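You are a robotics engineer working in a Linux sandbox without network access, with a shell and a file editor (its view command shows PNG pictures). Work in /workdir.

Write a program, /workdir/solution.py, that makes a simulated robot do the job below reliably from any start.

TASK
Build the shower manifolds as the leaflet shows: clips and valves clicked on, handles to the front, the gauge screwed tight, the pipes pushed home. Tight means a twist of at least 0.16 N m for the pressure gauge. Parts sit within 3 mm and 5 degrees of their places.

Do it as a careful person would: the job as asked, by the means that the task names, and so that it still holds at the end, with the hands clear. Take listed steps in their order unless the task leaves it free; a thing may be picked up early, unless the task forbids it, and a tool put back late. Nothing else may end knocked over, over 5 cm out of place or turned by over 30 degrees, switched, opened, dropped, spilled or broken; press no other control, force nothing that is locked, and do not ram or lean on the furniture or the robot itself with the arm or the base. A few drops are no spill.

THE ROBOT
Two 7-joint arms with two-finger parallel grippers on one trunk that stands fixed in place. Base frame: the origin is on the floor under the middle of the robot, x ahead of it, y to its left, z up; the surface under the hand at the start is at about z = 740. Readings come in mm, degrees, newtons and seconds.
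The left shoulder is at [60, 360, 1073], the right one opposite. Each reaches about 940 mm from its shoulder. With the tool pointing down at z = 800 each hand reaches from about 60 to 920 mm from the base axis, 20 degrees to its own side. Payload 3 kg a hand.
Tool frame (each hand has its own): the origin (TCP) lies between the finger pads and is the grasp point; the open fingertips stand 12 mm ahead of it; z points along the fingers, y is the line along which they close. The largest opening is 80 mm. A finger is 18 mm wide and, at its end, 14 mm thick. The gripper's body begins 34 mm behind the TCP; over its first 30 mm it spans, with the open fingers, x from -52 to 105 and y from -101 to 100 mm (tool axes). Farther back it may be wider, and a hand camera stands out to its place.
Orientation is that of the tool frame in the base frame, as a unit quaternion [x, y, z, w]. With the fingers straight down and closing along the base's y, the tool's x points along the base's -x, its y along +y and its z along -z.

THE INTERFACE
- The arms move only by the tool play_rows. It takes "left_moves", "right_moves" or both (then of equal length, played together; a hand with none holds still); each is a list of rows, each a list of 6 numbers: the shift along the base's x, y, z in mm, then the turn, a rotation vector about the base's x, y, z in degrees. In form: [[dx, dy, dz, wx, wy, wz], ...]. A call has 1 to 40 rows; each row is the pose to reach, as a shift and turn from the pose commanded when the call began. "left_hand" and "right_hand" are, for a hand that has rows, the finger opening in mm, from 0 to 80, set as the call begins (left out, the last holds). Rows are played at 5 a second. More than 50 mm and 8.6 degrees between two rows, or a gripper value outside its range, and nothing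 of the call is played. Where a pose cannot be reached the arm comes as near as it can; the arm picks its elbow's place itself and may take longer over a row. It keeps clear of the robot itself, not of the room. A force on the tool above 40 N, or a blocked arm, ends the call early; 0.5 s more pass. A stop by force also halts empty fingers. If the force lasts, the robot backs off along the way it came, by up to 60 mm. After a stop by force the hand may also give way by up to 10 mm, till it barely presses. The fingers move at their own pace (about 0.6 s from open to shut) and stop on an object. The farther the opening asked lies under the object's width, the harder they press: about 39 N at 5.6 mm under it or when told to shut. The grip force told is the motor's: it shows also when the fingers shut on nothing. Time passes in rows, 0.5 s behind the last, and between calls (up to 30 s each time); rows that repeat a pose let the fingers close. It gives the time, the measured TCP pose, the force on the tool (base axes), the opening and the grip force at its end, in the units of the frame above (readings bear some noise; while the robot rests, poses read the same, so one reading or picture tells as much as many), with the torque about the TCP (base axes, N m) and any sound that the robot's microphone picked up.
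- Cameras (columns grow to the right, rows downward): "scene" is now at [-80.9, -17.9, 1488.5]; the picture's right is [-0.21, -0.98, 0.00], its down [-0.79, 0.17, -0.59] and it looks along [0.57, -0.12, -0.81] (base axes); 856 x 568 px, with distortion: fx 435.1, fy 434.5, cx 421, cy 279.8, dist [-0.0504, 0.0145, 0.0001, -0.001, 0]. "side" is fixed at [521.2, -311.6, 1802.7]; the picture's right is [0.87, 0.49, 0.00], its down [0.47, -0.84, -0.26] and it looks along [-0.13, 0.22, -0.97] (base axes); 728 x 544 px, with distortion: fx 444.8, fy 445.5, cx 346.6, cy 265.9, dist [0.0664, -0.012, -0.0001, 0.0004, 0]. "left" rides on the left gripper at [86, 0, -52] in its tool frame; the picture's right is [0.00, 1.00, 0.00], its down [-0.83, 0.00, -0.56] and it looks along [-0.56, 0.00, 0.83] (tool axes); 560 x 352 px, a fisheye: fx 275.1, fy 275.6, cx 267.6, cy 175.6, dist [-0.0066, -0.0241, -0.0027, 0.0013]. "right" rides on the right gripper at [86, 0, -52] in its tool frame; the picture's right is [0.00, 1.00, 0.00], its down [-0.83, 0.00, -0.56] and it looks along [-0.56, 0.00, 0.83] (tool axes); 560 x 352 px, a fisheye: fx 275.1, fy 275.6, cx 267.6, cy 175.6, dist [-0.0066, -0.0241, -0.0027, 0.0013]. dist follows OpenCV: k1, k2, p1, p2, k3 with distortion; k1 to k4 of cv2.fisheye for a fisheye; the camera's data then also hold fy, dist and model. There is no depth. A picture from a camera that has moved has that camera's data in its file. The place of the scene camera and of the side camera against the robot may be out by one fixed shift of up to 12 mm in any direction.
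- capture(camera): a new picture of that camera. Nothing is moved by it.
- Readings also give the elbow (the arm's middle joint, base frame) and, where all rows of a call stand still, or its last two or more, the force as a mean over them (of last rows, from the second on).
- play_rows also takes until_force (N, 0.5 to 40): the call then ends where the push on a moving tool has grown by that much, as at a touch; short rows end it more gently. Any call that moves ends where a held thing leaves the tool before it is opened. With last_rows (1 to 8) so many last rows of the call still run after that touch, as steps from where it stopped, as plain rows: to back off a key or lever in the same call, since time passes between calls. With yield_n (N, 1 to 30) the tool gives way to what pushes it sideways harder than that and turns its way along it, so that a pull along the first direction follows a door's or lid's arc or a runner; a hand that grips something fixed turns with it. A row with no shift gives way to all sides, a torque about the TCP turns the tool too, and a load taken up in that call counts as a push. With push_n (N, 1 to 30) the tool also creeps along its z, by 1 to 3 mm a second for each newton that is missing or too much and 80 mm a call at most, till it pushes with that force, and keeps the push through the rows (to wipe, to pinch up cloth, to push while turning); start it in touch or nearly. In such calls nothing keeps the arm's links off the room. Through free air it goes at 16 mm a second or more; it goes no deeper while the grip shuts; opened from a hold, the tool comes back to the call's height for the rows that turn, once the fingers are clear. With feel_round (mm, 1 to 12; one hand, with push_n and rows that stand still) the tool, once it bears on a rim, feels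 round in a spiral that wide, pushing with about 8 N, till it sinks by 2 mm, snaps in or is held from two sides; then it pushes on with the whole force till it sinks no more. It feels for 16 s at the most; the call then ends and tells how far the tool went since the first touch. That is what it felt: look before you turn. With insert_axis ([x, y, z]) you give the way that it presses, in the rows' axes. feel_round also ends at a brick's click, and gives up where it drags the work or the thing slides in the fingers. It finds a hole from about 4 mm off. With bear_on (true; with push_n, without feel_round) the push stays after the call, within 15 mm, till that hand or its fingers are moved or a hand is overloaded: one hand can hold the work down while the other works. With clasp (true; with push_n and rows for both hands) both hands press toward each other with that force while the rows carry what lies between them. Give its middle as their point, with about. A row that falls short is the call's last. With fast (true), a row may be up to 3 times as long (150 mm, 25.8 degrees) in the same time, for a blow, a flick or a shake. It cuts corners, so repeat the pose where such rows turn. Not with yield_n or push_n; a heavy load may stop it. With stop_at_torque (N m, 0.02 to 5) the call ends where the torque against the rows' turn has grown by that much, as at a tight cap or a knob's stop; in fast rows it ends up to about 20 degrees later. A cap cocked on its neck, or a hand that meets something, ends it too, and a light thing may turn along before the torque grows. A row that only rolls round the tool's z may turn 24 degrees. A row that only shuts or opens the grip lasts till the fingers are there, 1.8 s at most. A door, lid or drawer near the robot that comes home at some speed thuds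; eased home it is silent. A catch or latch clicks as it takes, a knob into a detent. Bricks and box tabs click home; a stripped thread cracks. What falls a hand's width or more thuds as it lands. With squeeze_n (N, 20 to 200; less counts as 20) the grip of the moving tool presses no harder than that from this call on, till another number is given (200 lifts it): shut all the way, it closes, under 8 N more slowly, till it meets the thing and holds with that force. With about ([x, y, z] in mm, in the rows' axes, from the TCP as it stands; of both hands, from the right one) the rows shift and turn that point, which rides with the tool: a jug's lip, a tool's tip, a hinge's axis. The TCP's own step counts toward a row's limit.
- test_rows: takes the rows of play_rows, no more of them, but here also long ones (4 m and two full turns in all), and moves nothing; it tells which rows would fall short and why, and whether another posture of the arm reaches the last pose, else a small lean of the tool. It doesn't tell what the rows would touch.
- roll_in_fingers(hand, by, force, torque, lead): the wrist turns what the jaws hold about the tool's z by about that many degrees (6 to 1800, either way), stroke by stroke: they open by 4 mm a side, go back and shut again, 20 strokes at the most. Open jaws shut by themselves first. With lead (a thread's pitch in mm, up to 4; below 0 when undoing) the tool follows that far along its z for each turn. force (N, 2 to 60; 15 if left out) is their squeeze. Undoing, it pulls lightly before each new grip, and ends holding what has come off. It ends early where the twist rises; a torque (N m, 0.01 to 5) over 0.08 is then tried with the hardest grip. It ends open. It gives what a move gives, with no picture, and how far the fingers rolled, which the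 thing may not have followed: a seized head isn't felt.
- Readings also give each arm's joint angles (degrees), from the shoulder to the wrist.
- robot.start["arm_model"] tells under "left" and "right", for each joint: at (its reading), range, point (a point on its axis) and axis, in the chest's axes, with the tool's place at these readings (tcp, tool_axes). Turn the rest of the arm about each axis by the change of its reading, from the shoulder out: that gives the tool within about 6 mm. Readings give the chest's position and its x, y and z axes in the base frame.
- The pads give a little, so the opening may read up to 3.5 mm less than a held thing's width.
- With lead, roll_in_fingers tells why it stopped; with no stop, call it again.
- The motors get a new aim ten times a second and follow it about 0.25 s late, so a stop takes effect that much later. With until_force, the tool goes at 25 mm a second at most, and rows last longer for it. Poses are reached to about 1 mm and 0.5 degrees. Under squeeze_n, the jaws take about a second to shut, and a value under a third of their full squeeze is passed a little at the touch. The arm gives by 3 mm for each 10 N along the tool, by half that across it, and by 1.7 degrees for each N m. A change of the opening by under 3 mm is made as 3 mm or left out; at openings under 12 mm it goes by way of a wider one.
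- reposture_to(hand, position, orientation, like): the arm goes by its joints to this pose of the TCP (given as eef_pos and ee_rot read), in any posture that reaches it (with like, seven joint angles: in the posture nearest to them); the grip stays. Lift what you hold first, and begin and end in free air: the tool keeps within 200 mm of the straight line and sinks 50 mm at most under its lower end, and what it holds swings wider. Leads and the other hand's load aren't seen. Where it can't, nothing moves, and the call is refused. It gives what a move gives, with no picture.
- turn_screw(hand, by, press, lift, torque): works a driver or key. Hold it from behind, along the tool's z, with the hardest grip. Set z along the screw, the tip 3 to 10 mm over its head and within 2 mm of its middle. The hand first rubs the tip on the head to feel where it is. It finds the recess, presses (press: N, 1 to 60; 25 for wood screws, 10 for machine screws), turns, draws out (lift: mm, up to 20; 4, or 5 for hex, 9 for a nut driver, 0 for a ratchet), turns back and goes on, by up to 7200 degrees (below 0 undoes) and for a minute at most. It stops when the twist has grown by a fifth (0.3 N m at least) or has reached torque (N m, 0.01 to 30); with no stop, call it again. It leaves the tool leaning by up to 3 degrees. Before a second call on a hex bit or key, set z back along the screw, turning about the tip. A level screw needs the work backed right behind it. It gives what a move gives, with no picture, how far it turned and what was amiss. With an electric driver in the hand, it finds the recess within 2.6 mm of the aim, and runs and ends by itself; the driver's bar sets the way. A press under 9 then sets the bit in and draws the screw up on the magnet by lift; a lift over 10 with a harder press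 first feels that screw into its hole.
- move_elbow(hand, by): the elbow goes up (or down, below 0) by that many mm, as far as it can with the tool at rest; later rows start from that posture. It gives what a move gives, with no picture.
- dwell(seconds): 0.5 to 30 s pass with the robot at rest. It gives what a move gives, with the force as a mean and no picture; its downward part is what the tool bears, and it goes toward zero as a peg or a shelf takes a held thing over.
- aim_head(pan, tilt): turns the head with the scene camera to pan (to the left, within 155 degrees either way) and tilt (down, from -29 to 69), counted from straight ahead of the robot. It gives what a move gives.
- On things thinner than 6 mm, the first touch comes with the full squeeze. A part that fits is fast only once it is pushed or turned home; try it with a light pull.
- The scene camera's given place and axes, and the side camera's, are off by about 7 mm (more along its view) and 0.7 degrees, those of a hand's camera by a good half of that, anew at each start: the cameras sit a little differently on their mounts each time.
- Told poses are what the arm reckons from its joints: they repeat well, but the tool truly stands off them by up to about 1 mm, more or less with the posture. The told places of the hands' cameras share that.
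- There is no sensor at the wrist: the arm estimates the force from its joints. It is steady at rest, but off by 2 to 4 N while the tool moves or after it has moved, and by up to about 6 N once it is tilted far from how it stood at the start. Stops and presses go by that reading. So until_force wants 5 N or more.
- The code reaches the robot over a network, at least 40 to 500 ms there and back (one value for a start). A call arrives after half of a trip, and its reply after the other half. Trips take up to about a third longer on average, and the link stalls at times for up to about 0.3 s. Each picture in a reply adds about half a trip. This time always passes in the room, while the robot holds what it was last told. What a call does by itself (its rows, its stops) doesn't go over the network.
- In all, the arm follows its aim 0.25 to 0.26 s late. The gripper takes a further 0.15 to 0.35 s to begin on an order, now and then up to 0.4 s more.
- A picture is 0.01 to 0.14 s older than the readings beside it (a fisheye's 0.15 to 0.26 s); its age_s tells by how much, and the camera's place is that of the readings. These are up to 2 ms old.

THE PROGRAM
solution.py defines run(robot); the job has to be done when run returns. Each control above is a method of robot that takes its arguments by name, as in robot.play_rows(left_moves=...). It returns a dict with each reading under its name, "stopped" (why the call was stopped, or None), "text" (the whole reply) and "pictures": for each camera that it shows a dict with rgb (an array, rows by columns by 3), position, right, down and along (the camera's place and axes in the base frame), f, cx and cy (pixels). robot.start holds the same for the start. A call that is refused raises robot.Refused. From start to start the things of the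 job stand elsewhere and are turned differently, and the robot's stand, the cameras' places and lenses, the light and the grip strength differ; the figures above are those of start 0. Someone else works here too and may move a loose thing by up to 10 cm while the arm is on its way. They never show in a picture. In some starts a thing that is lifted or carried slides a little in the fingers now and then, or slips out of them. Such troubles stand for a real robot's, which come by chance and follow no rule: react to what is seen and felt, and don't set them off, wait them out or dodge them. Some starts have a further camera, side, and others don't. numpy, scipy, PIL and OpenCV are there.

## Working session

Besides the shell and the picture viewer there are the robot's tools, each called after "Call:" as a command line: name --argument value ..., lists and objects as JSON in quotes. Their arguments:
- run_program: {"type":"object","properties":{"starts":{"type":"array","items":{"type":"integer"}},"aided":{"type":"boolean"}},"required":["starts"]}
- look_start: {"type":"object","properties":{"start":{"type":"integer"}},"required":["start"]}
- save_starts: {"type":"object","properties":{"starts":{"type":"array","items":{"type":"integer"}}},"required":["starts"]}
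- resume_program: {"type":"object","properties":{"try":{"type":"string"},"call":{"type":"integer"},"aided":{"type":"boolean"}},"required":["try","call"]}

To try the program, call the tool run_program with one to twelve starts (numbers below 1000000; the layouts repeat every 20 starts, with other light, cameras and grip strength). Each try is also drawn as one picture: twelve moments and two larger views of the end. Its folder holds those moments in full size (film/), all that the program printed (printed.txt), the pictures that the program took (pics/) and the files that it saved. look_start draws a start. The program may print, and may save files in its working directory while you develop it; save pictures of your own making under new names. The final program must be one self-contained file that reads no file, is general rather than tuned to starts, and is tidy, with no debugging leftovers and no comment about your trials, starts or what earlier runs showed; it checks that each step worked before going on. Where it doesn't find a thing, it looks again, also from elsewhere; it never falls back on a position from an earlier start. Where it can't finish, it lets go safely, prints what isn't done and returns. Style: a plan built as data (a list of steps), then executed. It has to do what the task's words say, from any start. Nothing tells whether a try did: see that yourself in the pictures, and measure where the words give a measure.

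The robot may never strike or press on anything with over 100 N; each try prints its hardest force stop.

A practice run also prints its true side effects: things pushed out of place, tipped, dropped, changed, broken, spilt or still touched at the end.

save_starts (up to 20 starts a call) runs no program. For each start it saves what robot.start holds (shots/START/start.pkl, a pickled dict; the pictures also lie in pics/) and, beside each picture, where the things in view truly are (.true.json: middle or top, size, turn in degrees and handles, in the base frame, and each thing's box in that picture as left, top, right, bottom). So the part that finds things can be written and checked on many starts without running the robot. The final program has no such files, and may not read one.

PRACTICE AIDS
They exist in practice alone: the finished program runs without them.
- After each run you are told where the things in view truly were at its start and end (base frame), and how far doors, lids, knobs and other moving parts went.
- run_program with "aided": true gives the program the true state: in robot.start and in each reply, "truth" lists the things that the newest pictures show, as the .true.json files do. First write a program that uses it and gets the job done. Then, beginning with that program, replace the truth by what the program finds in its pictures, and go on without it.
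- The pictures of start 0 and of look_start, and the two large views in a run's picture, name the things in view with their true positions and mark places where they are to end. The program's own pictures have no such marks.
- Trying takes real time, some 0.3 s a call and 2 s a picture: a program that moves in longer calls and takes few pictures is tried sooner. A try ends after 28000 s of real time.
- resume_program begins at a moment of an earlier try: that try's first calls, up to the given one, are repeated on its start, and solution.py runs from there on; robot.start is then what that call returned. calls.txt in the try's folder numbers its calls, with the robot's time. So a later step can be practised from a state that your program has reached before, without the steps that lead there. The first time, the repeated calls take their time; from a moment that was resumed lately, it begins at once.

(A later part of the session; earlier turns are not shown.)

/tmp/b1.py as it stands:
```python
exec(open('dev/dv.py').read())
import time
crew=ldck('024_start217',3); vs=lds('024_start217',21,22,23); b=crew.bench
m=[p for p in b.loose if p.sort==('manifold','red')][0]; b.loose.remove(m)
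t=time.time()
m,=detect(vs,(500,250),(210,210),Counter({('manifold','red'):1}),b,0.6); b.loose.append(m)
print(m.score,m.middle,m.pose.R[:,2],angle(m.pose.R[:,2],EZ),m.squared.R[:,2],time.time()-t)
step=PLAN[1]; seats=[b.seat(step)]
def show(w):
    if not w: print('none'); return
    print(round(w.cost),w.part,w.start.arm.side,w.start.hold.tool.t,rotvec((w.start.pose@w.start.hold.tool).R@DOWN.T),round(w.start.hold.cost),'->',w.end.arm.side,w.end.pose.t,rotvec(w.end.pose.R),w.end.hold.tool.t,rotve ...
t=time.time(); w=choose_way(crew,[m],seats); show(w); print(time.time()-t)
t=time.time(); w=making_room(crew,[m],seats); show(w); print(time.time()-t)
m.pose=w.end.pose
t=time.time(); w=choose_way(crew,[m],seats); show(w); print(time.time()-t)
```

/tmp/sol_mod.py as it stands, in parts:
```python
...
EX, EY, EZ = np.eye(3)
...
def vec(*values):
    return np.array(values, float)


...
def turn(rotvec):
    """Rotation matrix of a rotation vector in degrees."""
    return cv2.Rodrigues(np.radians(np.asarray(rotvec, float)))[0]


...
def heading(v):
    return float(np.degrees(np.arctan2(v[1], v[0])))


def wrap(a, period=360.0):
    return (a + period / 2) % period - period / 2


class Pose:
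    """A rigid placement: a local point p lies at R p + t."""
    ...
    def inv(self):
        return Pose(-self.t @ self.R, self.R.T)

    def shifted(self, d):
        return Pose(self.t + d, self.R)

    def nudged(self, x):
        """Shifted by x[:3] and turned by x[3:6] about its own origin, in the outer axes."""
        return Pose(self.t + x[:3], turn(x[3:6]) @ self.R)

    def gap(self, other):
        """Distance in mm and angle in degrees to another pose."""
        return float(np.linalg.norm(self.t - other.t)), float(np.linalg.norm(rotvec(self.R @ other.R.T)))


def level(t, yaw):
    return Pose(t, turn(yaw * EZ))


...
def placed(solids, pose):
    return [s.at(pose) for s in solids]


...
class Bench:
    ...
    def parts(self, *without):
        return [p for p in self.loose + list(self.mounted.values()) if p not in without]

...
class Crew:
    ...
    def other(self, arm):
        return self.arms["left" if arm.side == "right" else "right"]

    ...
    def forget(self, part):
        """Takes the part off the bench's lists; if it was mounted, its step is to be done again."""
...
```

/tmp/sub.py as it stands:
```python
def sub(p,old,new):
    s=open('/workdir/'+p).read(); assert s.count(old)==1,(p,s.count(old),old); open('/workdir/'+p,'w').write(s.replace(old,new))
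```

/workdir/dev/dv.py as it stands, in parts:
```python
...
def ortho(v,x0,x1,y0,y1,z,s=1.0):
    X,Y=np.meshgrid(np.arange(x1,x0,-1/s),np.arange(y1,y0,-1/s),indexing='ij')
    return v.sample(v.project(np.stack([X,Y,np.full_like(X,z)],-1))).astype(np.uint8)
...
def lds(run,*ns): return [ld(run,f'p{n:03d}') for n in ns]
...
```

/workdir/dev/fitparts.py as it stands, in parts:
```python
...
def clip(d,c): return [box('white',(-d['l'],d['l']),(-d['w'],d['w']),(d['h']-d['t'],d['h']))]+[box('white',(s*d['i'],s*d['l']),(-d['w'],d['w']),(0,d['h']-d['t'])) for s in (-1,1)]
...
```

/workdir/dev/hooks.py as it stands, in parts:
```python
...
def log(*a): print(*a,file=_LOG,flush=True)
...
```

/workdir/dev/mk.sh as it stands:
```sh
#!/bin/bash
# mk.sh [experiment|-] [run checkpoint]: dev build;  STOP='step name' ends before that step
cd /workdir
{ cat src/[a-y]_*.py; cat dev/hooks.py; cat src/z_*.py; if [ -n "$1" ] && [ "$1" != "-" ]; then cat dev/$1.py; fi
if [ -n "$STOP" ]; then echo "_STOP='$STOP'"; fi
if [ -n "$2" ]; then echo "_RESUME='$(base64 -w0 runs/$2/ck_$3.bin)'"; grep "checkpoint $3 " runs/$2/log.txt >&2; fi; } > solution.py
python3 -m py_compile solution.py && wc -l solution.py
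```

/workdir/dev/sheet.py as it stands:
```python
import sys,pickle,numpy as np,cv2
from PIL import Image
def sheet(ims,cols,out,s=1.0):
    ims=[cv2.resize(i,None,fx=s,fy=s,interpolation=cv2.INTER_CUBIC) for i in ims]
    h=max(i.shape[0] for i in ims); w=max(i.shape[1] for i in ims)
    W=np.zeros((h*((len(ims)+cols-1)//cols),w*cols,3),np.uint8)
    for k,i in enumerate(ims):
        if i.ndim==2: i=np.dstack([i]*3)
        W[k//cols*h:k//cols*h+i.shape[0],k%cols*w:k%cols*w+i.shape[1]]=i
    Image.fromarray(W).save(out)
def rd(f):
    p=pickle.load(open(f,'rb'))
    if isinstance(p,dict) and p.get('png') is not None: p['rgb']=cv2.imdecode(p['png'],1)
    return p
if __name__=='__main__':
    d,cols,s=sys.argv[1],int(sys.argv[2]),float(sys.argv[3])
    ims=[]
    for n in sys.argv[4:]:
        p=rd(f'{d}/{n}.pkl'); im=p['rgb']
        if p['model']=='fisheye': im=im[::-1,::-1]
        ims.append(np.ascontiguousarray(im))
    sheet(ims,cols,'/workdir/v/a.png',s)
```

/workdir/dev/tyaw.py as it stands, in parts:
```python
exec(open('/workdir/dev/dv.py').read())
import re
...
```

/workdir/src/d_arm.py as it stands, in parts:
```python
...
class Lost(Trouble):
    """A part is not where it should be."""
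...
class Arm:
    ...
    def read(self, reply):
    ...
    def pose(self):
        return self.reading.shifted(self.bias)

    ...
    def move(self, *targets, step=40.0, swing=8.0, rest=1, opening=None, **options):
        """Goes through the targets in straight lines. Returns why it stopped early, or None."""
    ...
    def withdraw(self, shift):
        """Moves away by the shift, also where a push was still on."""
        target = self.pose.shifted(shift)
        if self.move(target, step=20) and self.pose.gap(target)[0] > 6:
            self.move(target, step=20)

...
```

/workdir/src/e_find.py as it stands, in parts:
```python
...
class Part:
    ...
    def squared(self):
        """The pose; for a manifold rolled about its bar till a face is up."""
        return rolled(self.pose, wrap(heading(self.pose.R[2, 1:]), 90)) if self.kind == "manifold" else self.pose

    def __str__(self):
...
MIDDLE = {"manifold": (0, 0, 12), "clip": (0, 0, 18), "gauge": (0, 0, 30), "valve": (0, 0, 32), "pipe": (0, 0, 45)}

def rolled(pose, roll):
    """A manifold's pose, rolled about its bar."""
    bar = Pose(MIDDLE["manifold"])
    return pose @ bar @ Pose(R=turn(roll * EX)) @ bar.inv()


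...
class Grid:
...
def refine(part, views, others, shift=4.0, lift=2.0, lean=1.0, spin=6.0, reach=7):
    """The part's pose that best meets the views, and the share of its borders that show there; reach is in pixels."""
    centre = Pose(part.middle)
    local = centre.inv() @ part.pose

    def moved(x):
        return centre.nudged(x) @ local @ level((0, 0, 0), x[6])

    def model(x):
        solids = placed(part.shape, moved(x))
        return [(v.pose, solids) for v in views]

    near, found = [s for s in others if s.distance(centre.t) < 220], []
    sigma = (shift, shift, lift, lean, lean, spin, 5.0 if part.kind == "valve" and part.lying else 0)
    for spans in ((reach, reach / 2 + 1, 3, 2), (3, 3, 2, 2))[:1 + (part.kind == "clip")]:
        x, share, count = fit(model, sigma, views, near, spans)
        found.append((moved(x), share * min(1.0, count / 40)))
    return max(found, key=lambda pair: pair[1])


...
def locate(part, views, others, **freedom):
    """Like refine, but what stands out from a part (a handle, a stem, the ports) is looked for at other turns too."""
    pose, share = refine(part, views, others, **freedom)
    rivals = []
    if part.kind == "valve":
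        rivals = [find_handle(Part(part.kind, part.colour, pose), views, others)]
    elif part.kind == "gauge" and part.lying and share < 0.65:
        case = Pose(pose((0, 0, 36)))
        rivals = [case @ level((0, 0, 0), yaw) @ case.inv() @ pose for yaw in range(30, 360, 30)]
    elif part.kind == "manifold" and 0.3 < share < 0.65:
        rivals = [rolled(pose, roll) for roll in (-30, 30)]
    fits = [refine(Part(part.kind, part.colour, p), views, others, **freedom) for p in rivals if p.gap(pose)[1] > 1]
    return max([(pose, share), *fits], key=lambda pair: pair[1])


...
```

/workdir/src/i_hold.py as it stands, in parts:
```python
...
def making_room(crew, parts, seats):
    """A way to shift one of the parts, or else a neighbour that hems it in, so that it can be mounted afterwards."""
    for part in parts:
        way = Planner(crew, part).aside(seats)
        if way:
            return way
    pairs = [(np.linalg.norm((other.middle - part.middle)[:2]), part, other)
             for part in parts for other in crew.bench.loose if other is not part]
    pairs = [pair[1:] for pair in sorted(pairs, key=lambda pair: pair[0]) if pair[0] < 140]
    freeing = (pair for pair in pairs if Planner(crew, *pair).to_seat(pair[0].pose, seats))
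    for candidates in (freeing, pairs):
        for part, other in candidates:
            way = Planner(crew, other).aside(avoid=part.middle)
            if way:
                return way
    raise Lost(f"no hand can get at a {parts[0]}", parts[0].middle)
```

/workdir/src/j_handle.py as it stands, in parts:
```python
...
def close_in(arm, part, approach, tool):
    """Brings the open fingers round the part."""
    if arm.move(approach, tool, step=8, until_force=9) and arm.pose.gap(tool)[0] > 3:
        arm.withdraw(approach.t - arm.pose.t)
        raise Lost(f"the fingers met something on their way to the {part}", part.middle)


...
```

Call:
resume_program --try "024_start217" --call 78 --aided true

```text
start 217: the program ran to its end; ended at 185 s after 80 calls; force stops 0; side effects: none; picture: runs/026_start217/film.png
truly, at the start (base frame, mm): hot manifold middle [484.0, 283.0, 785.0], turned -2.0 degrees; red pipe tail middle [607.0, -367.0, 797.0], turned -91.0 degrees; red pipe tail middle [606.0, -442.0, 797.0], turned -91.0 degrees; cold manifold middle [481.0, 202.0, 785.0], turned -2.0 degrees; blue pipe tail middle [532.0, -366.0, 797.0], turned -91.0 degrees; blue pipe tail middle [531.0, -441.0, 797.0], turned -91.0 degrees; blue pipe tail middle [531.0, -516.0, 797.0], turned -91.0 degrees; red push-fit valve middle [450.0, -365.0, 784.0], turned -91.0 degrees; red push-fit valve middle [449.0, -440.0, 784.0], turned -91.0 degrees; blue push-fit valve middle [370.0, -364.0, 784.0], turned -91.0 degrees; blue push-fit valve middle [369.0, -473.0, 763.0], turned -118.0 degrees; blue push-fit valve middle [368.0, -514.0, 784.0], turned -91.0 degrees; saddle clip middle [365.0, 128.0, 767.0], turned -92.0 degrees; saddle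 clip middle [445.0, 126.0, 767.0], turned -92.0 degrees; saddle clip middle [543.0, 141.0, 760.0], turned 125.0 degrees; saddle clip middle [605.0, 121.0, 767.0], turned -92.0 degrees
truly, at the end (base frame, mm): hot manifold middle [487.0, 336.0, 760.0], turned 1.0 degrees; red pipe tail middle [607.0, -367.0, 797.0], turned -91.0 degrees; red pipe tail middle [606.0, -442.0, 797.0], turned -91.0 degrees; cold manifold middle [481.0, -252.0, 772.0], turned 0.0 degrees; blue pipe tail middle [532.0, -366.0, 797.0], turned -91.0 degrees; blue pipe tail middle [531.0, -441.0, 797.0], turned -91.0 degrees; blue pipe tail middle [531.0, -516.0, 797.0], turned -91.0 degrees; red push-fit valve middle [450.0, -365.0, 784.0], turned -91.0 degrees; red push-fit valve middle [449.0, -440.0, 784.0], turned -91.0 degrees; blue push-fit valve middle [370.0, -364.0, 784.0], turned -91.0 degrees; blue push-fit valve middle [369.0, -473.0, 763.0], turned -118.0 degrees; blue push-fit valve middle [368.0, -514.0, 784.0], turned -91.0 degrees; saddle clip middle [365.0, 128.0, 767.0], turned -92.0 degrees; saddle clip middle [445.0, 126.0, 767.0], turned -92.0 degrees; saddle clip middle [543.0, 141.0, 760.0], turned 130.0 degrees; saddle clip middle [605.0, 121.0, 767.0], turned -92.0 degrees
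hot manifold: no hand can get at a red manifold
hot manifold: no hand can get at a red manifold
hot manifold: no hand can get at a red manifold
hot manifold: no hand can get at a red manifold
hot manifold: no hand can get at a red manifold
hot manifold: no hand can get at a red manifold
hot manifold: no hand can get at a red manifold
hot manifold: no hand can get at a red manifold
not done: hot manifold, cold manifold, cold left clip, hot left clip, cold right clip, hot right clip, gauge, red valve 1, red valve 2, blue valve 1, blue valve 2, blue valve 3, check before the pipes, red pipe 1, red pipe 2, blue pipe 1, blue pipe 2, blue pipe 3, final check, clearing the hands
```

```bash
cd /workdir; grep -vE "picture|checkpoint" runs/026_start217/log.txt | cut -c1-220 | grep -E "way|pick|found|FORCE|TROUBLE|gone|grip|meet|slid|hand': 0|sits|touch|SLIP"
```

```text
  way ASIDE red manifold 44 left left [508.3 325.9 762. ] [504.4 289.  772.3] None
  pick red manifold 0.41 [-0.3 -0.7  0. ] [-30.   -0.6   1.1] hold [-27.5  -6.   12. ] [-90.    1.8  -1.8] 0
  way ASIDE blue manifold 32 left left [502.8 199.2 773. ] [ 500.5 -253.8  748.1] None
  pick blue manifold 0.74 [-0.6  0.6 -0.2] [-0.1  0.   0.1] hold [-14.   0.  19.] [  0. 180.   0.] 0
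  [106.4] L at [487.6 200.2 779.1] ypr [-0.1 -0.2 -1.5] err [-0.6  0.1 -0.6] F [1.  1.2 0.4] T [-0.1, 0.14, 0.05] op 23.9 g 38.8 q [ 59  26 -32 142  42  20 -11] {'left_hand': 0.0}  
  grip 0.91 [-0.6 -0.1 -0.7 -0.   0.2 -0.2  0.   0. ]
!! TROUBLE hot manifold no hand can get at a red manifold
!! TROUBLE hot manifold no hand can get at a red manifold
!! TROUBLE hot manifold no hand can get at a red manifold
!! TROUBLE hot manifold no hand can get at a red manifold
!! TROUBLE hot manifold no hand can get at a red manifold
!! TROUBLE hot manifold no hand can get at a red manifold
!! TROUBLE hot manifold no hand can get at a red manifold
!! TROUBLE hot manifold no hand can get at a red manifold
```

```bash
cd /workdir; python3 - <<'E'
exec(open('/tmp/sub.py').read())
sub('src/e_find.py','''        """The pose; for a manifold rolled about its bar till a face is up."""
        return rolled(self.pose, wrap(heading(self.pose.R[2, 1:]), 90)) if self.kind == "manifold" else self.pose
''','''        """The pose; for a manifold rolled about its bar till it is upright or on its side."""
        roll = heading(self.pose.R[2, [2, 1]]) * (self.kind == "manifold")
        return spun(self.kind, self.pose, 90 * np.clip(round(roll / 90), -1, 1) - roll)
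''')
sub('src/e_find.py','''def rolled(pose, roll):
    """A manifold's pose, rolled about its bar."""
    bar = Pose(MIDDLE["manifold"])
    return pose @ bar @ Pose(R=turn(roll * EX)) @ bar.inv()
''','''def spun(kind, pose, by):
    """A part's pose, turned about its long axis."""
    middle = vec(*MIDDLE[kind])
    return pose @ Pose(middle, turn(by * (EX if kind == "manifold" else EZ))) @ Pose(-middle)
''')
sub('src/e_find.py','rivals = [rolled(pose, roll) for roll in (-30, 30)]','rivals = [spun(part.kind, pose, roll) for roll in (-30, 30)]')
sub('src/e_find.py','''        return centre.nudged(x) @ local @ level((0, 0, 0), x[6])

    def model(x):
        solids = placed(part.shape, moved(x))''','''        return spun(part.kind, centre.nudged(x) @ local, x[6])

    def model(x):
        solids = placed(part.shape, moved(x))''')
sub('src/e_find.py','''spin, 5.0 if part.kind == "valve" and part.lying else 0)''','''spin, 5.0 * (part.kind in ("valve", "manifold") and abs(part.pose.R[2, 2]) < 0.99))''')
sub('src/i_hold.py','''    raise Lost(f"no hand can get at a {parts[0]}", parts[0].middle)''','''    crew.forget(parts[0])
    raise Lost(f"no hand can get at a {parts[0]}", parts[0].middle)''')
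E
python3 /tmp/b1.py
STOP='cold left clip' dev/mk.sh e15 024_start217 3
```

```text
0.7731568998109641 [508.44 326.44 763.16] [-0.04  0.8  -0.59] 126.35554303540205 [-0.03  1.    0.  ] 2.0349249839782715
none
0.00022220611572265625
44 red manifold left [-27.5  -6.   12. ] [0.   0.   1.58] 0 -> left [504.37 288.97 772.32] [  -0.   -127.28  127.28] [-27.5  -6.   12. ] [  2.13 126.3  126.3 ] None
0.42963147163391113
133 red manifold left [-27.5  -6.   12. ] [-0. 12. -0.] 12 -> right [ 555.41 -111.73  759.62] [ -0.02   0.15 -89.94] [12.  0. 19.] [-179.32    0.     15.69] (array([467.96,   8.21, 861.21]), array([  -6.61,   63.18, -152.55]))
0.1722853183746338
2278 solution.py== checkpoint 3 call 78 picture 23 real 109 cpu 14
```

Call:
resume_program --try "024_start217" --call 78 --aided true

```text
start 217: the program ran to its end; ended at 248 s after 117 calls; force stops 0; side effects: none; picture: runs/027_start217/film.png
truly, at the start (base frame, mm): hot manifold middle [484.0, 283.0, 785.0], turned -2.0 degrees; red pipe tail middle [607.0, -367.0, 797.0], turned -91.0 degrees; red pipe tail middle [606.0, -442.0, 797.0], turned -91.0 degrees; cold manifold middle [481.0, 202.0, 785.0], turned -2.0 degrees; blue pipe tail middle [532.0, -366.0, 797.0], turned -91.0 degrees; blue pipe tail middle [531.0, -441.0, 797.0], turned -91.0 degrees; blue pipe tail middle [531.0, -516.0, 797.0], turned -91.0 degrees; red push-fit valve middle [450.0, -365.0, 784.0], turned -91.0 degrees; red push-fit valve middle [449.0, -440.0, 784.0], turned -91.0 degrees; blue push-fit valve middle [370.0, -364.0, 784.0], turned -91.0 degrees; blue push-fit valve middle [369.0, -473.0, 763.0], turned -118.0 degrees; blue push-fit valve middle [368.0, -514.0, 784.0], turned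 -91.0 degrees; saddle clip middle [365.0, 128.0, 767.0], turned -92.0 degrees; saddle clip middle [445.0, 126.0, 767.0], turned -92.0 degrees; saddle clip middle [543.0, 141.0, 760.0], turned 125.0 degrees; saddle clip middle [605.0, 121.0, 767.0], turned -92.0 degrees
truly, at the end (base frame, mm): hot manifold middle [487.0, 336.0, 760.0], turned 1.0 degrees; red pipe tail middle [607.0, -367.0, 797.0], turned -91.0 degrees; red pipe tail middle [606.0, -442.0, 797.0], turned -91.0 degrees; cold manifold middle [480.0, -252.0, 772.0], turned 0.0 degrees; blue pipe tail middle [532.0, -366.0, 797.0], turned -91.0 degrees; blue pipe tail middle [531.0, -441.0, 797.0], turned -91.0 degrees; blue pipe tail middle [531.0, -516.0, 797.0], turned -91.0 degrees; red push-fit valve middle [450.0, -365.0, 784.0], turned -91.0 degrees; red push-fit valve middle [449.0, -440.0, 784.0], turned -91.0 degrees; blue push-fit valve middle [370.0, -364.0, 784.0], turned -91.0 degrees; blue push-fit valve middle [369.0, -473.0, 763.0], turned -118.0 degrees; blue push-fit valve middle [368.0, -514.0, 784.0], turned -91.0 degrees; saddle clip middle [365.0, 128.0, 767.0], turned -92.0 degrees; saddle clip middle [445.0, 126.0, 767.0], turned -92.0 degrees; saddle clip middle [543.0, 141.0, 760.0], turned 130.0 degrees; saddle clip middle [605.0, 121.0, 767.0], turned -92.0 degrees
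hot manifold: the fingers met something on their way to the red manifold
hot manifold: the fingers met something on their way to the red manifold
hot manifold: the fingers met something on their way to the red manifold
hot manifold: the fingers met something on their way to the red manifold
hot manifold: the fingers met something on their way to the red manifold
hot manifold: the fingers met something on their way to the red manifold
hot manifold: the fingers met something on their way to the red manifold
hot manifold: the fingers met something on their way to the red manifold
not done: hot manifold, cold manifold, cold left clip, hot left clip, cold right clip, hot right clip, gauge, red valve 1, red valve 2, blue valve 1, blue valve 2, blue valve 3, check before the pipes, red pipe 1, red pipe 2, blue pipe 1, blue pipe 2, blue pipe 3, final check, clearing the hands
```

```bash
cd /workdir; cat > dev/ev.sh <<'E'
#!/bin/bash
# ev.sh run: events of a run
grep -vE "picture|checkpoint|^  loose" /workdir/runs/$1/log.txt | grep -E "^##|way|pick|found|FORCE|TROUBLE|gone|grip|meet|slid|hand': 0\.0|sits|touch|SLIP|heard|waist|examine|felt|firmer" | sed -E 's/ err \[[^]]*\]//; s/ q \[[^]]*\]//; s/stopped in row//' | tr -s ' ' | cut -c1-190
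E
chmod +x dev/ev.sh; dev/ev.sh 027_start217
```

```text
## hot manifold
 way ASIDE red manifold 44 left left [508.3 325.9 762. ] [504.4 289. 772.3] None
 pick red manifold 0.75 [-0.3 -0.5 0.1] [-10.6 -0.1 0.3] hold [-27.5 -6. 12. ] [-90. 1.8 -1.8] 0
 [97.9] L at [479.8 331.2 794.1] ypr [ -0. -16.1 -177.8] F [-1.7 2.1 1.6] T [-0.19, 0.22, -0.02] op 43.6 g 0.1 {'until_force': 9} 6 (left hand): FORCE 
!! TROUBLE hot manifold the fingers met something on their way to the red manifold
## hot manifold
 way ASIDE red manifold 44 left left [508. 325.4 762.1] [504.4 289. 772.3] None
 pick red manifold 0.65 [ 1.7 0.3 -0.2] [-1.4 -0.5 -0. ] hold [-27.5 -6. 12. ] [ 2.7 126. 126. ] 0
 [117.8] L at [482.6 325. 787. ] ypr [-1. -0.2 1.1] F [2.1 0.6 1.5] T [-0.15, 0.29, 0.16] op 43.6 g 0.1 {'until_force': 9} 5 (left hand): FORCE 
!! TROUBLE hot manifold the fingers met something on their way to the red manifold
## hot manifold
 way ASIDE red manifold 69 left left [509.7 325.7 761.9] [504.4 289. 772.3] None
 pick red manifold 0.65 [0.4 0.7 0.2] [ 0. -0.3 0.1] hold [-27.5 -6. 12. ] [ 2.2 126.3 126.3] 0
 [133.6] L at [483.7 325.9 787.9] ypr [ 0.3 -0.3 1. ] F [1. 0.5 0.1] T [-0.05, 0.22, -0.01] op 43.6 g 0.0 {'until_force': 9} 5 (left hand): FORCE 
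!! TROUBLE hot manifold the fingers met something on their way to the red manifold
## hot manifold
 way ASIDE red manifold 69 left left [510.1 326.5 762.1] [504.4 289. 772.3] None
 pick red manifold 0.69 [-2.1 -1.4 0.3] [ 1. 0.6 -0.1] hold [-27.5 -6. 12. ] [-90. 1.3 -1.3] 0
 [149.2] L at [480.8 324.6 785.8] ypr [ -0.7 1.8 -178.8] F [1.6 0.9 1.7] T [-0.07, 0.24, -0.01] op 43.6 g 0.0 {'until_force': 9} 5 (left hand): FORCE 
!! TROUBLE hot manifold the fingers met something on their way to the red manifold
## hot manifold
 way ASIDE blue manifold 32 left left [502.8 199.2 773. ] [ 500.5 -253.8 748.1] None
 pick blue manifold 0.82 [-0.4 0.2 -0.1] [-0.2 -0.1 -0.1] hold [-14. 0. 19.] [ 0. 180. 0.] 0
 [172.2] L at [488.9 200.5 779.8] ypr [ 0. -0.3 -1.9] F [-0.1 0.3 0.6] T [-0.05, -0.07, 0.03] op 23.9 g 38.6 {'left_hand': 0.0} 
 grip 0.85 [ 0.1 -0. -0.1 -0. 0. -0.1 0. 0. ]
 [180.9] L at [ 487.1 -253.5 767.2] ypr [ 0. -0.5 -0.5] F [ 1.1 1.7 -4. ] T [-0.12, 0.14, -0.2] op 23.9 g 38.5 {'until_force': 6} 11 (left hand): FORCE 
 way ASIDE red manifold 29 left left [508. 325.1 762.3] [504.4 265. 772.3] None
 pick red manifold 0.64 [0.6 1. 0.1] [0.9 0. 0.2] hold [-27.5 -6. 12. ] [ 22.2 -115.4 -115.4] 24
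 [190.4] L at [481.4 325.3 789.2] ypr [ 0.8 24.1 1.5] F [1.7 0.2 1.3] T [-0.19, 0.2, -0.2] op 43.8 g 0.0 {'until_force': 9} 5 (left hand): FORCE 
!! TROUBLE hot manifold the fingers met something on their way to the red manifold
## hot manifold
 way ASIDE red manifold 52 left left [508.6 326.1 762.4] [504.4 289. 772.3] None
 pick red manifold 0.71 [-0.4 -0.6 -0.2] [ 2.7 -0. -0.3] hold [-27.5 -6. 12. ] [-88.3 20.6 -20.6] 24
 [207.9] L at [480.4 324.1 787.1] ypr [ 36.8 4.3 -175.8] F [-0.3 -0.3 1. ] T [0.06, 0.09, 0.24] op 43.8 g 0.2 {'until_force': 9} 5 (left hand): FORCE 
!! TROUBLE hot manifold the fingers met something on their way to the red manifold
## hot manifold
 way ASIDE red manifold 54 left left [508.2 325.6 762.2] [504.4 265. 772.3] None
 pick red manifold 0.65 [0.8 0.6 0.1] [-2.9 -0.1 0.3] hold [-27.5 -6. 12. ] [ 22.2 -115.3 -115.3] 24
 [228.6] L at [482.5 326.9 791.8] ypr [-2.9 23.9 0.6] F [ 1. -0.1 1.8] T [-0.03, 0.2, 0.06] op 43.8 g 0.1 {'until_force': 9} 4 (left hand): FORCE 
!! TROUBLE hot manifold the fingers met something on their way to the red manifold
## hot manifold
 way ASIDE red manifold 57 left left [509. 326.2 762.3] [503.6 220. 772.3] None
 pick red manifold 0.68 [ 0.4 0.2 -0.3] [-1.7 -0.4 -0.1] hold [-27.5 -6. 12. ] [ 2.4 126.2 126.2] 0
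 [244.4] L at [482. 326.9 789.3] ypr [-1.8 -0.6 1.1] F [0.8 0.1 0.9] T [-0.21, 0.23, 0.02] op 43.8 g 0.0 {'until_force': 9} 5 (left hand): FORCE 
!! TROUBLE hot manifold the fingers met something on their way to the red manifold
```

```bash
cd /workdir; python3 - <<'E'
exec(open('dev/dv.py').read())
vs=lds('024_start217',21,22,23)
ims=[]
for z in (760,775,790,805,820):
    o=[ortho(v,340,680,290,480,z,1.6).astype(float) for v in (vs[0],vs[2])]
    im=((o[0]+o[1])/2).astype(np.uint8).copy()
    for y in (326,347,361,373): cv2.line(im,(int((480-y)*1.6),250),(int((480-y)*1.6),380),(0,255,0),1)
    cv2.putText(im,str(z),(5,20),0,0.7,(255,255,255),2); ims.append(im)
sheet(ims,5,'v/b1.png')
print([v.pose.t for v in vs])
E
ls runs/027_start217/film
```

```text
[array([ 396.24,  217.36, 1036.02]), array([ 457.94,  258.8 , 1050.96]), array([ 494.83,  332.67, 1022.44])]
00_91s.png
01_106s.png
02_112s.png
03_124s.png
04_131s.png
05_147s.png
06_157s.png
07_178s.png
08_188s.png
09_216s.png
10_229s.png
11_248s.png
```

View /workdir/v/b1.png

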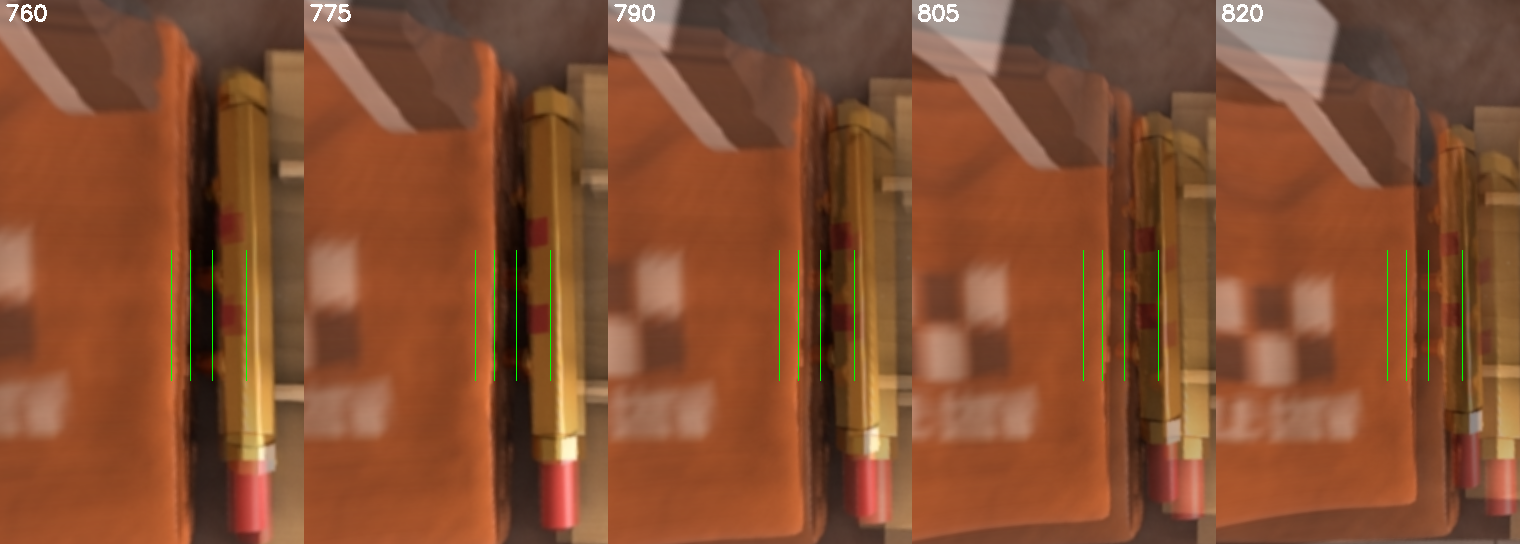

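```bash
cd /workdir; python3 - <<'E'
exec(open('/tmp/sub.py').read())
sub('src/j_handle.py','''    """Brings the open fingers round the part."""
    if arm.move(approach, tool, step=8, until_force=9) and arm.pose.gap(tool)[0] > 3:
        arm.withdraw(approach.t - arm.pose.t)
        raise Lost(f"the fingers met something on their way to the {part}", part.middle)
''','''    """Brings the open fingers round the part. Where they meet something, they keep closer to it on one side, then the other."""
    narrower = arm.opening - 4
    for aside in (0, 1.5, -1.5):
        route = [pose.shifted(aside * tool.R[:, 1]) for pose in (approach, tool)]
        if aside:
            arm.move(route[0], opening=narrower, rest=2)
        if not arm.move(*route, step=8, until_force=9) or arm.pose.gap(route[1])[0] < 3:
            return
        arm.withdraw(approach.t - arm.pose.t)
    raise Lost(f"the fingers met something on their way to the {part}", part.middle)
''')
E
STOP='cold left clip' dev/mk.sh e15 024_start217 3
```

```text
2284 solution.py== checkpoint 3 call 78 picture 23 real 109 cpu 14
```

Call:
resume_program --try "024_start217" --call 78 --aided true

```text
start 217: the program ran to its end; ended at 246 s after 104 calls; force stops 0; side effects: none; picture: runs/028_start217/film.png
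truly, at the start (base frame, mm): hot manifold middle [484.0, 283.0, 785.0], turned -2.0 degrees; red pipe tail middle [607.0, -367.0, 797.0], turned -91.0 degrees; red pipe tail middle [606.0, -442.0, 797.0], turned -91.0 degrees; cold manifold middle [481.0, 202.0, 785.0], turned -2.0 degrees; blue pipe tail middle [532.0, -366.0, 797.0], turned -91.0 degrees; blue pipe tail middle [531.0, -441.0, 797.0], turned -91.0 degrees; blue pipe tail middle [531.0, -516.0, 797.0], turned -91.0 degrees; red push-fit valve middle [450.0, -365.0, 784.0], turned -91.0 degrees; red push-fit valve middle [449.0, -440.0, 784.0], turned -91.0 degrees; blue push-fit valve middle [370.0, -364.0, 784.0], turned -91.0 degrees; blue push-fit valve middle [369.0, -473.0, 763.0], turned -118.0 degrees; blue push-fit valve middle [368.0, -514.0, 784.0], turned -91.0 degrees; saddle clip middle [365.0, 128.0, 767.0], turned -92.0 degrees; saddle clip middle [445.0, 126.0, 767.0], turned -92.0 degrees; saddle clip middle [543.0, 141.0, 760.0], turned 125.0 degrees; saddle clip middle [605.0, 121.0, 767.0], turned -92.0 degrees
truly, at the end (base frame, mm): hot manifold middle [555.0, -88.0, 784.0], turned -90.0 degrees; red pipe tail middle [607.0, -367.0, 797.0], turned -91.0 degrees; red pipe tail middle [606.0, -442.0, 797.0], turned -91.0 degrees; cold manifold middle [445.0, -90.0, 784.0], turned -90.0 degrees; blue pipe tail middle [532.0, -366.0, 797.0], turned -91.0 degrees; blue pipe tail middle [531.0, -441.0, 797.0], turned -91.0 degrees; blue pipe tail middle [531.0, -516.0, 797.0], turned -91.0 degrees; red push-fit valve middle [450.0, -365.0, 784.0], turned -91.0 degrees; red push-fit valve middle [449.0, -440.0, 784.0], turned -91.0 degrees; blue push-fit valve middle [370.0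, -364.0, 784.0], turned -91.0 degrees; blue push-fit valve middle [369.0, -473.0, 763.0], turned -118.0 degrees; blue push-fit valve middle [368.0, -514.0, 784.0], turned -91.0 degrees; saddle clip middle [365.0, 128.0, 767.0], turned -92.0 degrees; saddle clip middle [445.0, 126.0, 767.0], turned -92.0 degrees; saddle clip middle [543.0, 141.0, 760.0], turned 144.0 degrees; saddle clip middle [605.0, 121.0, 767.0], turned -92.0 degrees
hot manifold: the fingers met something on their way to the red manifold
hot manifold: the fingers met something on their way to the red manifold
```

```bash
cd /workdir; dev/ev.sh 028_start217 | head -60
```

```text
## hot manifold
 way ASIDE red manifold 44 left left [508.3 325.9 762. ] [504.4 289. 772.3] None
 pick red manifold 0.76 [-0.2 -0.8 0.1] [-10.8 -0.2 0.3] hold [-27.5 -6. 12. ] [-90. 1.8 -1.8] 0
 [97.6] L at [480.2 330.4 795.8] ypr [ -0.4 -17.3 -177.6] F [ 1.1 1.5 -0.4] T [-0.36, 0.32, -0.05] op 43.6 g 0.0 {'until_force': 9} 5 (left hand): FORCE 
 [101.8] L at [481.3 328.8 791.7] ypr [ -0. -16.4 -177.5] F [0.7 0.5 2.1] T [-0.06, 0.25, 0.01] op 39.5 g 0.0 {'until_force': 9} 5 (left hand): FORCE 
 [105.7] L at [480.2 332.4 795. ] ypr [ 0.2 -16.4 -177.5] F [0.5 0.9 0.4] T [-0.01, 0.35, 0.0] op 39.5 g 0.1 {'until_force': 9} 4 (left hand): FORCE 
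!! TROUBLE hot manifold the fingers met something on their way to the red manifold
## hot manifold
 way ASIDE red manifold 44 left left [508.1 325.1 762.1] [504.4 289. 772.3] None
 pick red manifold 0.68 [ 1.8 1.1 -0. ] [-1.4 -0.4 0. ] hold [-27.5 -6. 12. ] [ 2.7 126. 126. ] 0
 [125.5] L at [483.6 326.3 788.5] ypr [-1. -0.2 1.3] F [0.3 2.4 1.5] T [-0.43, 0.22, 0.02] op 43.6 g 0.1 {'until_force': 9} 5 (left hand): FORCE 
 [129.7] L at [482.5 326.8 786.5] ypr [-1.7 -0.6 0.9] F [ 1.2 1.4 -0.4] T [-0.22, 0.22, 0.03] op 39.5 g 0.0 {'until_force': 9} 5 (left hand): FORCE 
 [134.3] L at [482.4 324.6 784.7] ypr [-1.3 -0.1 1.4] F [1.6 1.4 0.1] T [-0.09, 0.37, -0.04] op 39.5 g 0.2 {'until_force': 9} 5 (left hand): FORCE 
!! TROUBLE hot manifold the fingers met something on their way to the red manifold
## hot manifold
 way ASIDE red manifold 69 left left [509.9 326.2 762.1] [504.4 289. 772.3] None
 pick red manifold 0.67 [ 0. -0.2 -0.1] [ 0.3 -0.4 0.1] hold [-27.5 -6. 12. ] [ 2.3 126.2 126.2] 0
 [150.0] L at [483.1 325.4 786.8] ypr [ 0.1 -0.1 1.1] F [ 1.1 0.5 -0.1] T [-0.01, 0.35, 0.01] op 43.6 g 0.0 {'until_force': 9} 5 (left hand): FORCE 
 [154.6] L at [482.8 326.8 785.4] ypr [ 0.5 -0.6 1.3] F [0.4 1.7 2.4] T [-0.1, 0.15, -0.03] op 39.5 g 0.0 {'until_force': 9} 5 (left hand): FORCE 
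 [160.8] L at [482.5 324.9 768.7] ypr [-0.1 -0.5 1.3] F [1.6 4.1 1.5] T [-0.03, 0.27, 0.13] op 32.4 g 38.5 {'left_hand': 0.0} 
 grip 0.22 [ 0.4 -0.1 1. 0. 0.7 0.4 0. 0. ]
 [172.1] L at [530.6 277.2 785.4] ypr [ -1.8 0.5 -179.8] F [ 0.3 1. -5.3] T [-0.1, 0.19, 0.03] op 23.8 g 39.0 {'until_force': 6} 9 (left hand): FORCE 
 way mount red manifold 133 left right [504.4 277. 772.3] [ 555.4 -111.7 759.6] [468. 8.2 861.2]
 pick red manifold 0.86 [ 0.5 -0.3 0.2] [ 0.4 -0.2 0.4] hold [-27.5 -6. 12. ] [-89.6 9.4 -9.4] 12
 [184.5] L at [532.7 276.7 778.7] ypr [ 0.1 12. 0. ] F [2.6 0.8 0.9] T [-0.41, 0.1, -0.07] op 23.9 g 39.0 {'left_hand': 0.0} 
 grip 0.82 [-0.2 -0.1 0.5 -0. -0.3 -0.2 0. 0. ]
 meet 0.84 [-1.2 -0. -0.2] [ 0.5 0.3 -0.5]
 [197.5] R at [460.9 -7.7 873.7] ypr [45.8 -4.7 10.8] F [ 0.7 -0.3 -1.6] T [0.35, 0.03, 0.12] op 23.9 g 38.7 {'right_hand': 0.0} 
 grip 0.58 [ 1.9 -0.1 -1.3 0. -0.5 0. 0. 0. ]
 [211.6] R at [ 555.6 -121.8 777.3] ypr [ 8. -7.9 89.5] F [ 1.2 -0.3 1.7] T [-0.29, 0.26, -0.1] op 23.9 g 38.9 {'until_force': 7} 14 (right hand): FORCE 
 touch 0.5
 sits hot manifold 0.86 [-2. 0.3 -0.4] [-0.2 0.1 0. ]
 sits hot manifold 0.74 [-1.2 1. 0.3] [ 1.6 -0.1 0.1]
## cold manifold
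 way mount blue manifold 6 left left [502.8 199.2 773. ] [ 445.4 -111.8 759.8] None
 pick blue manifold 0.73 [-1. -0. -0.3] [-0. 0. -0.1] hold [-14. 0. 19.] [ 0. 180. 0.] 0
 [232.8] L at [488.5 200.3 779.5] ypr [-0.1 0. -1.6] F [ 1.8 -0.2 0.8] T [-0.23, -0.16, -0.05] op 23.9 g 38.5 {'left_hand': 0.0} 
 grip 0.69 [ 0.3 0. -0.3 -0. -0.4 -0.1 0. 0. ]
 [243.3] L at [444.9 -99. 778.3] ypr [ 0.3 0.3 -89.9] F [ 0.5 1.1 -2.8] T [-0.53, 0.04, -0.05] op 23.9 g 39.2 {'until_force': 7} 15 (left hand): FORCE 
 touch -0.1
 sits cold manifold 0.75 [ 1. -0.2 -0.7] [ 0. -0.3 0.2]
## cold left clip
```

```bash
cd /workdir; STOP='red valve 1' dev/mk.sh e15 024_start219 9
```

```text
2284 solution.py== checkpoint 9 call 260 picture 72 real 485 cpu 33
```

Call:
resume_program --try "024_start219" --call 260 --aided true

```text
start 219: the program ran to its end; ended at 807 s after 131 calls; force stops 0; side effects: none; picture: runs/029_start219/film.png
truly, at the start (base frame, mm): hot manifold middle [532.0, 375.0, 785.0], turned 0.0 degrees; red pipe tail middle [638.0, -255.0, 797.0], turned -89.0 degrees; red pipe tail middle [640.0, -330.0, 797.0], turned -89.0 degrees; cold manifold middle [532.0, 294.0, 785.0], turned 0.0 degrees; blue pipe tail middle [563.0, -257.0, 797.0], turned -89.0 degrees; blue pipe tail middle [565.0, -332.0, 797.0], turned -89.0 degrees; blue pipe tail middle [567.0, -407.0, 797.0], turned -89.0 degrees; red push-fit valve middle [471.0, -236.0, 763.0], turned 14.0 degrees; red push-fit valve middle [482.0, -334.0, 784.0], turned -89.0 degrees; blue push-fit valve middle [400.0, -261.0, 784.0], turned -89.0 degrees; blue push-fit valve middle [402.0, -336.0, 784.0], turned -89.0 degrees; blue push-fit valve middle [404.0, -411.0, 784.0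], turned -89.0 degrees; saddle clip middle [418.0, 217.0, 767.0], turned -90.0 degrees; saddle clip middle [498.0, 217.0, 767.0], turned -90.0 degrees; saddle clip middle [578.0, 217.0, 767.0], turned -90.0 degrees; saddle clip middle [658.0, 217.0, 767.0], turned -90.0 degrees
truly, at the end (base frame, mm): hot manifold middle [605.0, 10.0, 784.0], turned -90.0 degrees; red pipe tail middle [638.0, -255.0, 797.0], turned -89.0 degrees; red pipe tail middle [640.0, -330.0, 797.0], turned -89.0 degrees; cold manifold middle [495.0, 11.0, 784.0], turned -90.0 degrees; blue pipe tail middle [563.0, -257.0, 797.0], turned -89.0 degrees; blue pipe tail middle [550.0, -152.0, 792.0], turned -85.0 degrees; blue pipe tail middle [567.0, -407.0, 797.0], turned -89.0 degrees; red push-fit valve middle [471.0, -236.0, 763.0], turned 14.0 degrees; red push-fit valve middle [482.0, -334.0, 784.0], turned -89.0 degrees; blue push-fit valve middle [400.0, -261.0, 784.0], turned -89.0 degrees; blue push-fit valve middle [402.0, -336.0, 784.0], turned -89.0 degrees; blue push-fit valve middle [404.0, -411.0, 784.0], turned -89.0 degrees; saddle clip middle [495.0, 82.0, 777.0], turned -90.0 degrees; saddle clip middle [495.0, -102.0, 777.0], turned -90.0 degrees; saddle clip middle [605.0, 82.0, 777.0], turned -90.0 degrees; saddle clip middle [605.0, -102.0, 777.0], turned -90.0 degrees
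gauge: no part for the gauge is in sight
```

```bash
cd /workdir; dev/ev.sh 029_start219 | head -60
```

```text
## gauge
!! TROUBLE gauge no part for the gauge is in sight
 found gauge [ 563.2 -366.1 777.5] [-0. 1. 0.] 0.78
## gauge
 way ASIDE blue pipe 30 right right [ 566.5 -331.4 797.3] [ 551.7 -150.7 746.6] None
 pick blue pipe 0.95 [0. 0.7 0.2] [-0.2 -0.2 -0.1] hold [ 0. 0. 78.] [ 46.6 -173.9 -0. ] 0
 [569.6] R at [ 566.9 -330.2 830.4] ypr [ 0. -0.1 29.9] F [-1.3 0.3 1.3] T [0.17, -0.26, -0.08] op 15.4 g 27.6 {'right_hand': 0.0} 
 grip 0.89 [ 0.3 -0. 0.4 0.1 0.1 -0. 0. 0. ]
 [578.7] R at [ 552.5 -150.3 825.5] ypr [-0.2 -0.1 29.7] F [-1.3 0.3 1.8] T [0.12, -0.3, -0.03] op 15.4 g 28.1 {'until_force': 6} 11 (right hand): FORCE 
 way ASIDE gauge 94 right right [ 563.2 -366.1 777.5] [525.7 222.3 777.6] None
 pick gauge 0.71 [-1.4 2.3 -0.3] [ 0. -0. 2.2] hold [ 0. 0. 36.] [ 78.1 78.1 -63.1] 12
 [591.9] R at [ 566.5 -359.3 777.1] ypr [-4.1 11.7 38.4] F [-1.1 -0.8 0.2] T [0.16, -0.21, -0.19] op 48.7 g 27.6 {'right_hand': 0.0} 
 grip 0.64 [ 0.9 -0.2 0.3 -0. 0.1 0.1 0. 0. ]
 [603.3] R at [562.7 223. 777.5] ypr [-0.1 12.3 -0.2] F [ 1.2 -0.6 3. ] T [0.26, -0.14, -0.01] op 48.7 g 28.1 {'until_force': 6} 11 (right hand): FORCE 
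 way mount gauge 101 left right [555.7 222.3 777.6] [606.6 -64.2 789.9] [470. -68.8 879.6]
 pick gauge 0.81 [ 0.1 0.8 -0.4] [ 0. 0. -0.6] hold [ 0. 0. 11.] [ 69.3 69.3 -69.3] 0
 [622.9] L at [537. 223.9 777. ] ypr [-0.1 0.2 -0.8] F [1.8 1.8 2.1] T [-0.23, 0.18, -0.1] op 21.8 g 27.7 {'left_hand': 0.0} 
 grip 0.61 [0. 0. 0.1 0. 0. 0. 0. 0. ]
 meet 0.52 [-0. -0.8 4.9] [-6.5 1.3 -0.1]
 [642.6] R at [470. -96.1 911.4] ypr [ 21.6 41. -114.1] F [-0.6 -0.4 2.1] T [0.06, -0.21, 0.08] op 49.3 g 27.6 {'right_hand': 0.0} 
 grip 0.58 [ 1.1 -0.5 2. -0. 0.4 0. 0. 0. ]
 [659.7] R at [608.6 -62.7 842.1] ypr [ 0.1 -0.2 30.3] F [ 0.6 -1.9 2.4] T [0.44, -0.06, -0.11] op 49.3 g 27.7 {'until_force': 7} 9 (right hand): FORCE 
 touch 13.3
 [670.1] R at [605. -65.7 836.6] ypr [-0.3 -1.3 29.9] F [0.3 0.6 2.9] T [0.23, -0.03, -0.13] op 49.3 g 27.3 {'push_n': 11, 'feel_round': 3, 'insert_axis': [0, 0, -1]} 4 (right hand): it sank
 felt [-3.2 -2.6 7.8]
 sits gauge 0.9 [ 0.1 0.4 -0.5] [ 0.1 -0.1 -0. ]
## red valve 1
```

```bash
cd /workdir; grep -n -B8 -A16 "^  meet" runs/029_start219/log.txt | sed -E 's/ q \[[^]]*\]//; s/ T \[[^]]*\]//' | tr -s ' ' | cut -c1-170; grep -A12 "roll" runs/029_start219/log.txt | grep roll | cut -c1-400
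```

```text
98- [629.2] L picture p100 off [ 0.6 0.6 -0.4] bias [ 0.9 1.4 -0.5]
99- grip 0.61 [0. 0. 0.1 0. 0. 0. 0. 0. ]
100- loose 0.61 [-0.1 0. 0.1 0. 0. 0. 0. 0.3]
101- loose 0.81 [-0.1 0. 0.1 0. 6.5 0. 0. 0.7]
102- loose 0.78 [-1.3 0.1 1.4 0. 4.5 0. 0. 0.2]
103- [631.4] L at [469.5 -76.5 888.5] ypr [-40.4 -39.9 -83.3] err [-0.4 -0.1 0.5] F [ 1.5 2.4 -0.9] op 21.8 g 28.0 
104- [636.5] R at [ 469.8 -126.9 937.3] ypr [ 27. 46.3 -112.7] err [-0.2 -0.1 -0.2] F [0.3 1.4 0.3] op 62.7 g 0.1 {'right_hand': 63.0} 
105- [636.5] R picture p101 off [ 0.4 0.1 -0.4] bias [ 1. 0.7 -0.8]
106: meet 0.52 [-0. -0.8 4.9] [-6.5 1.3 -0.1]
107- [640.4] R at [469.7 -96. 911.4] ypr [ 21.7 40.9 -114.1] err [-1.1 -0.1 0.1] F [ 0.4 -0.7 2. ] op 62.7 g 0.1 {'until_force': 9} 
108- [642.6] R at [470. -96.1 911.4] ypr [ 21.6 41. -114.1] err [-0.8 -0.2 0.1] F [-0.6 -0.4 2.1] op 49.3 g 27.6 {'right_hand': 0.0} 
109- [644.0] L at [469.6 -76.5 888.6] ypr [-40.1 -40.3 -83.5] err [-0.3 -0.1 0.6] F [2.2 2.5 1.2] op 33.9 g 0.1 {'left_hand': 34.0} 
110- [645.9] L at [469.6 -29.7 926.1] ypr [-40.1 -40.3 -83.5] err [ 0. -0.2 0.2] F [1.9 0.8 0.6] op 33.9 g 0.1 
111- [650.4] L at [519.7 460.9 991. ] ypr [-0.1 -0.1 0. ] err [-0.3 -0.3 0.2] F [2.2 0.9 1.8] op 33.9 g 0.0 
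112- [656.1] R at [605.8 -64.6 859.7] ypr [-0.2 -0.2 29.8] err [-0.8 -0.4 -0.2] F [ 1.4 -1.3 0.9] op 49.3 g 28.0 
113- [656.1] R picture p102 off [-0.6 -0.4 -0.2] bias [ 1. 0.7 -0.8]
114- grip 0.58 [ 1.1 -0.5 2. -0. 0.4 0. 0. 0. ]
115- loose 0.62 [-0.6 -0.2 0.1 -0.1 0.5 0. 0. 3.1]
116- loose 0.62 [-0.6 -0.2 0.1 -0.1 0.5 0. 0. 3.1]
117- loose 0.62 [-0.7 -0.2 0.9 -0.1 0.5 0. 0. 2.4]
118- base 0.73 209 [ 0.9 0.2 -0.1 0.1]
119- [659.7] R at [608.6 -62.7 842.1] ypr [ 0.1 -0.2 30.3] err [ 0.4 0.4 22.3] F [ 0.6 -1.9 2.4] op 49.3 g 27.7 {'until_force': 7} stopped in row 9 (right hand): FORCE 
120- touch 13.3
121- [670.1] R at [605. -65.7 836.6] ypr [-0.3 -1.3 29.9] err [-3.6 -3. -5.5] F [0.3 0.6 2.9] op 49.3 g 27.3 {'push_n': 11, 'feel_round': 3, 'insert_axis': [0, 0, -1]} st
122- felt [-3.2 -2.6 7.8]
  [739.9] R at [605.8 -65.4 837.8] ypr [  -0.1   -0.  -100.4] err [0. 0. 0.] F [-0.9 -0.8  0. ] T [0.46, -0.11, 0.0] op 74.2 g 0.1 q [ 46  32 -18 111  15  38 119] roll  ['fingers rolled: 1030.0', 'strokes: 7']
  [789.6] R at [605.9 -64.8 836. ] ypr [ -0.7  -0.4 -40.3] err [0. 0. 0.] F [-1.1 -0.8  0.7] T [0.3, -0.29, -0.18] op 74.2 g 0.0 q [ 34  31  -5 112   4  38  67] roll the twist at the wrist rose to the torque asked for ['fingers rolled: 491.0', 'strokes: 5', 'stopped: the twist at the wrist rose to the torque asked for']
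  [803.1] R at [605.9 -64.8 836.3] ypr [ -0.5  -0.2 -49.4] err [0. 0. 0.] F [-1.1  0.  -0.4] T [0.14, -0.23, -0.03] op 73.9 g 0.0 q [ 35  31  -7 112   5  38  75] roll the twist at the wrist rose to the torque asked for ['fingers rolled: 2.0', 'strokes: 2', 'stopped: the twist at the wrist rose to the torque asked for']
```

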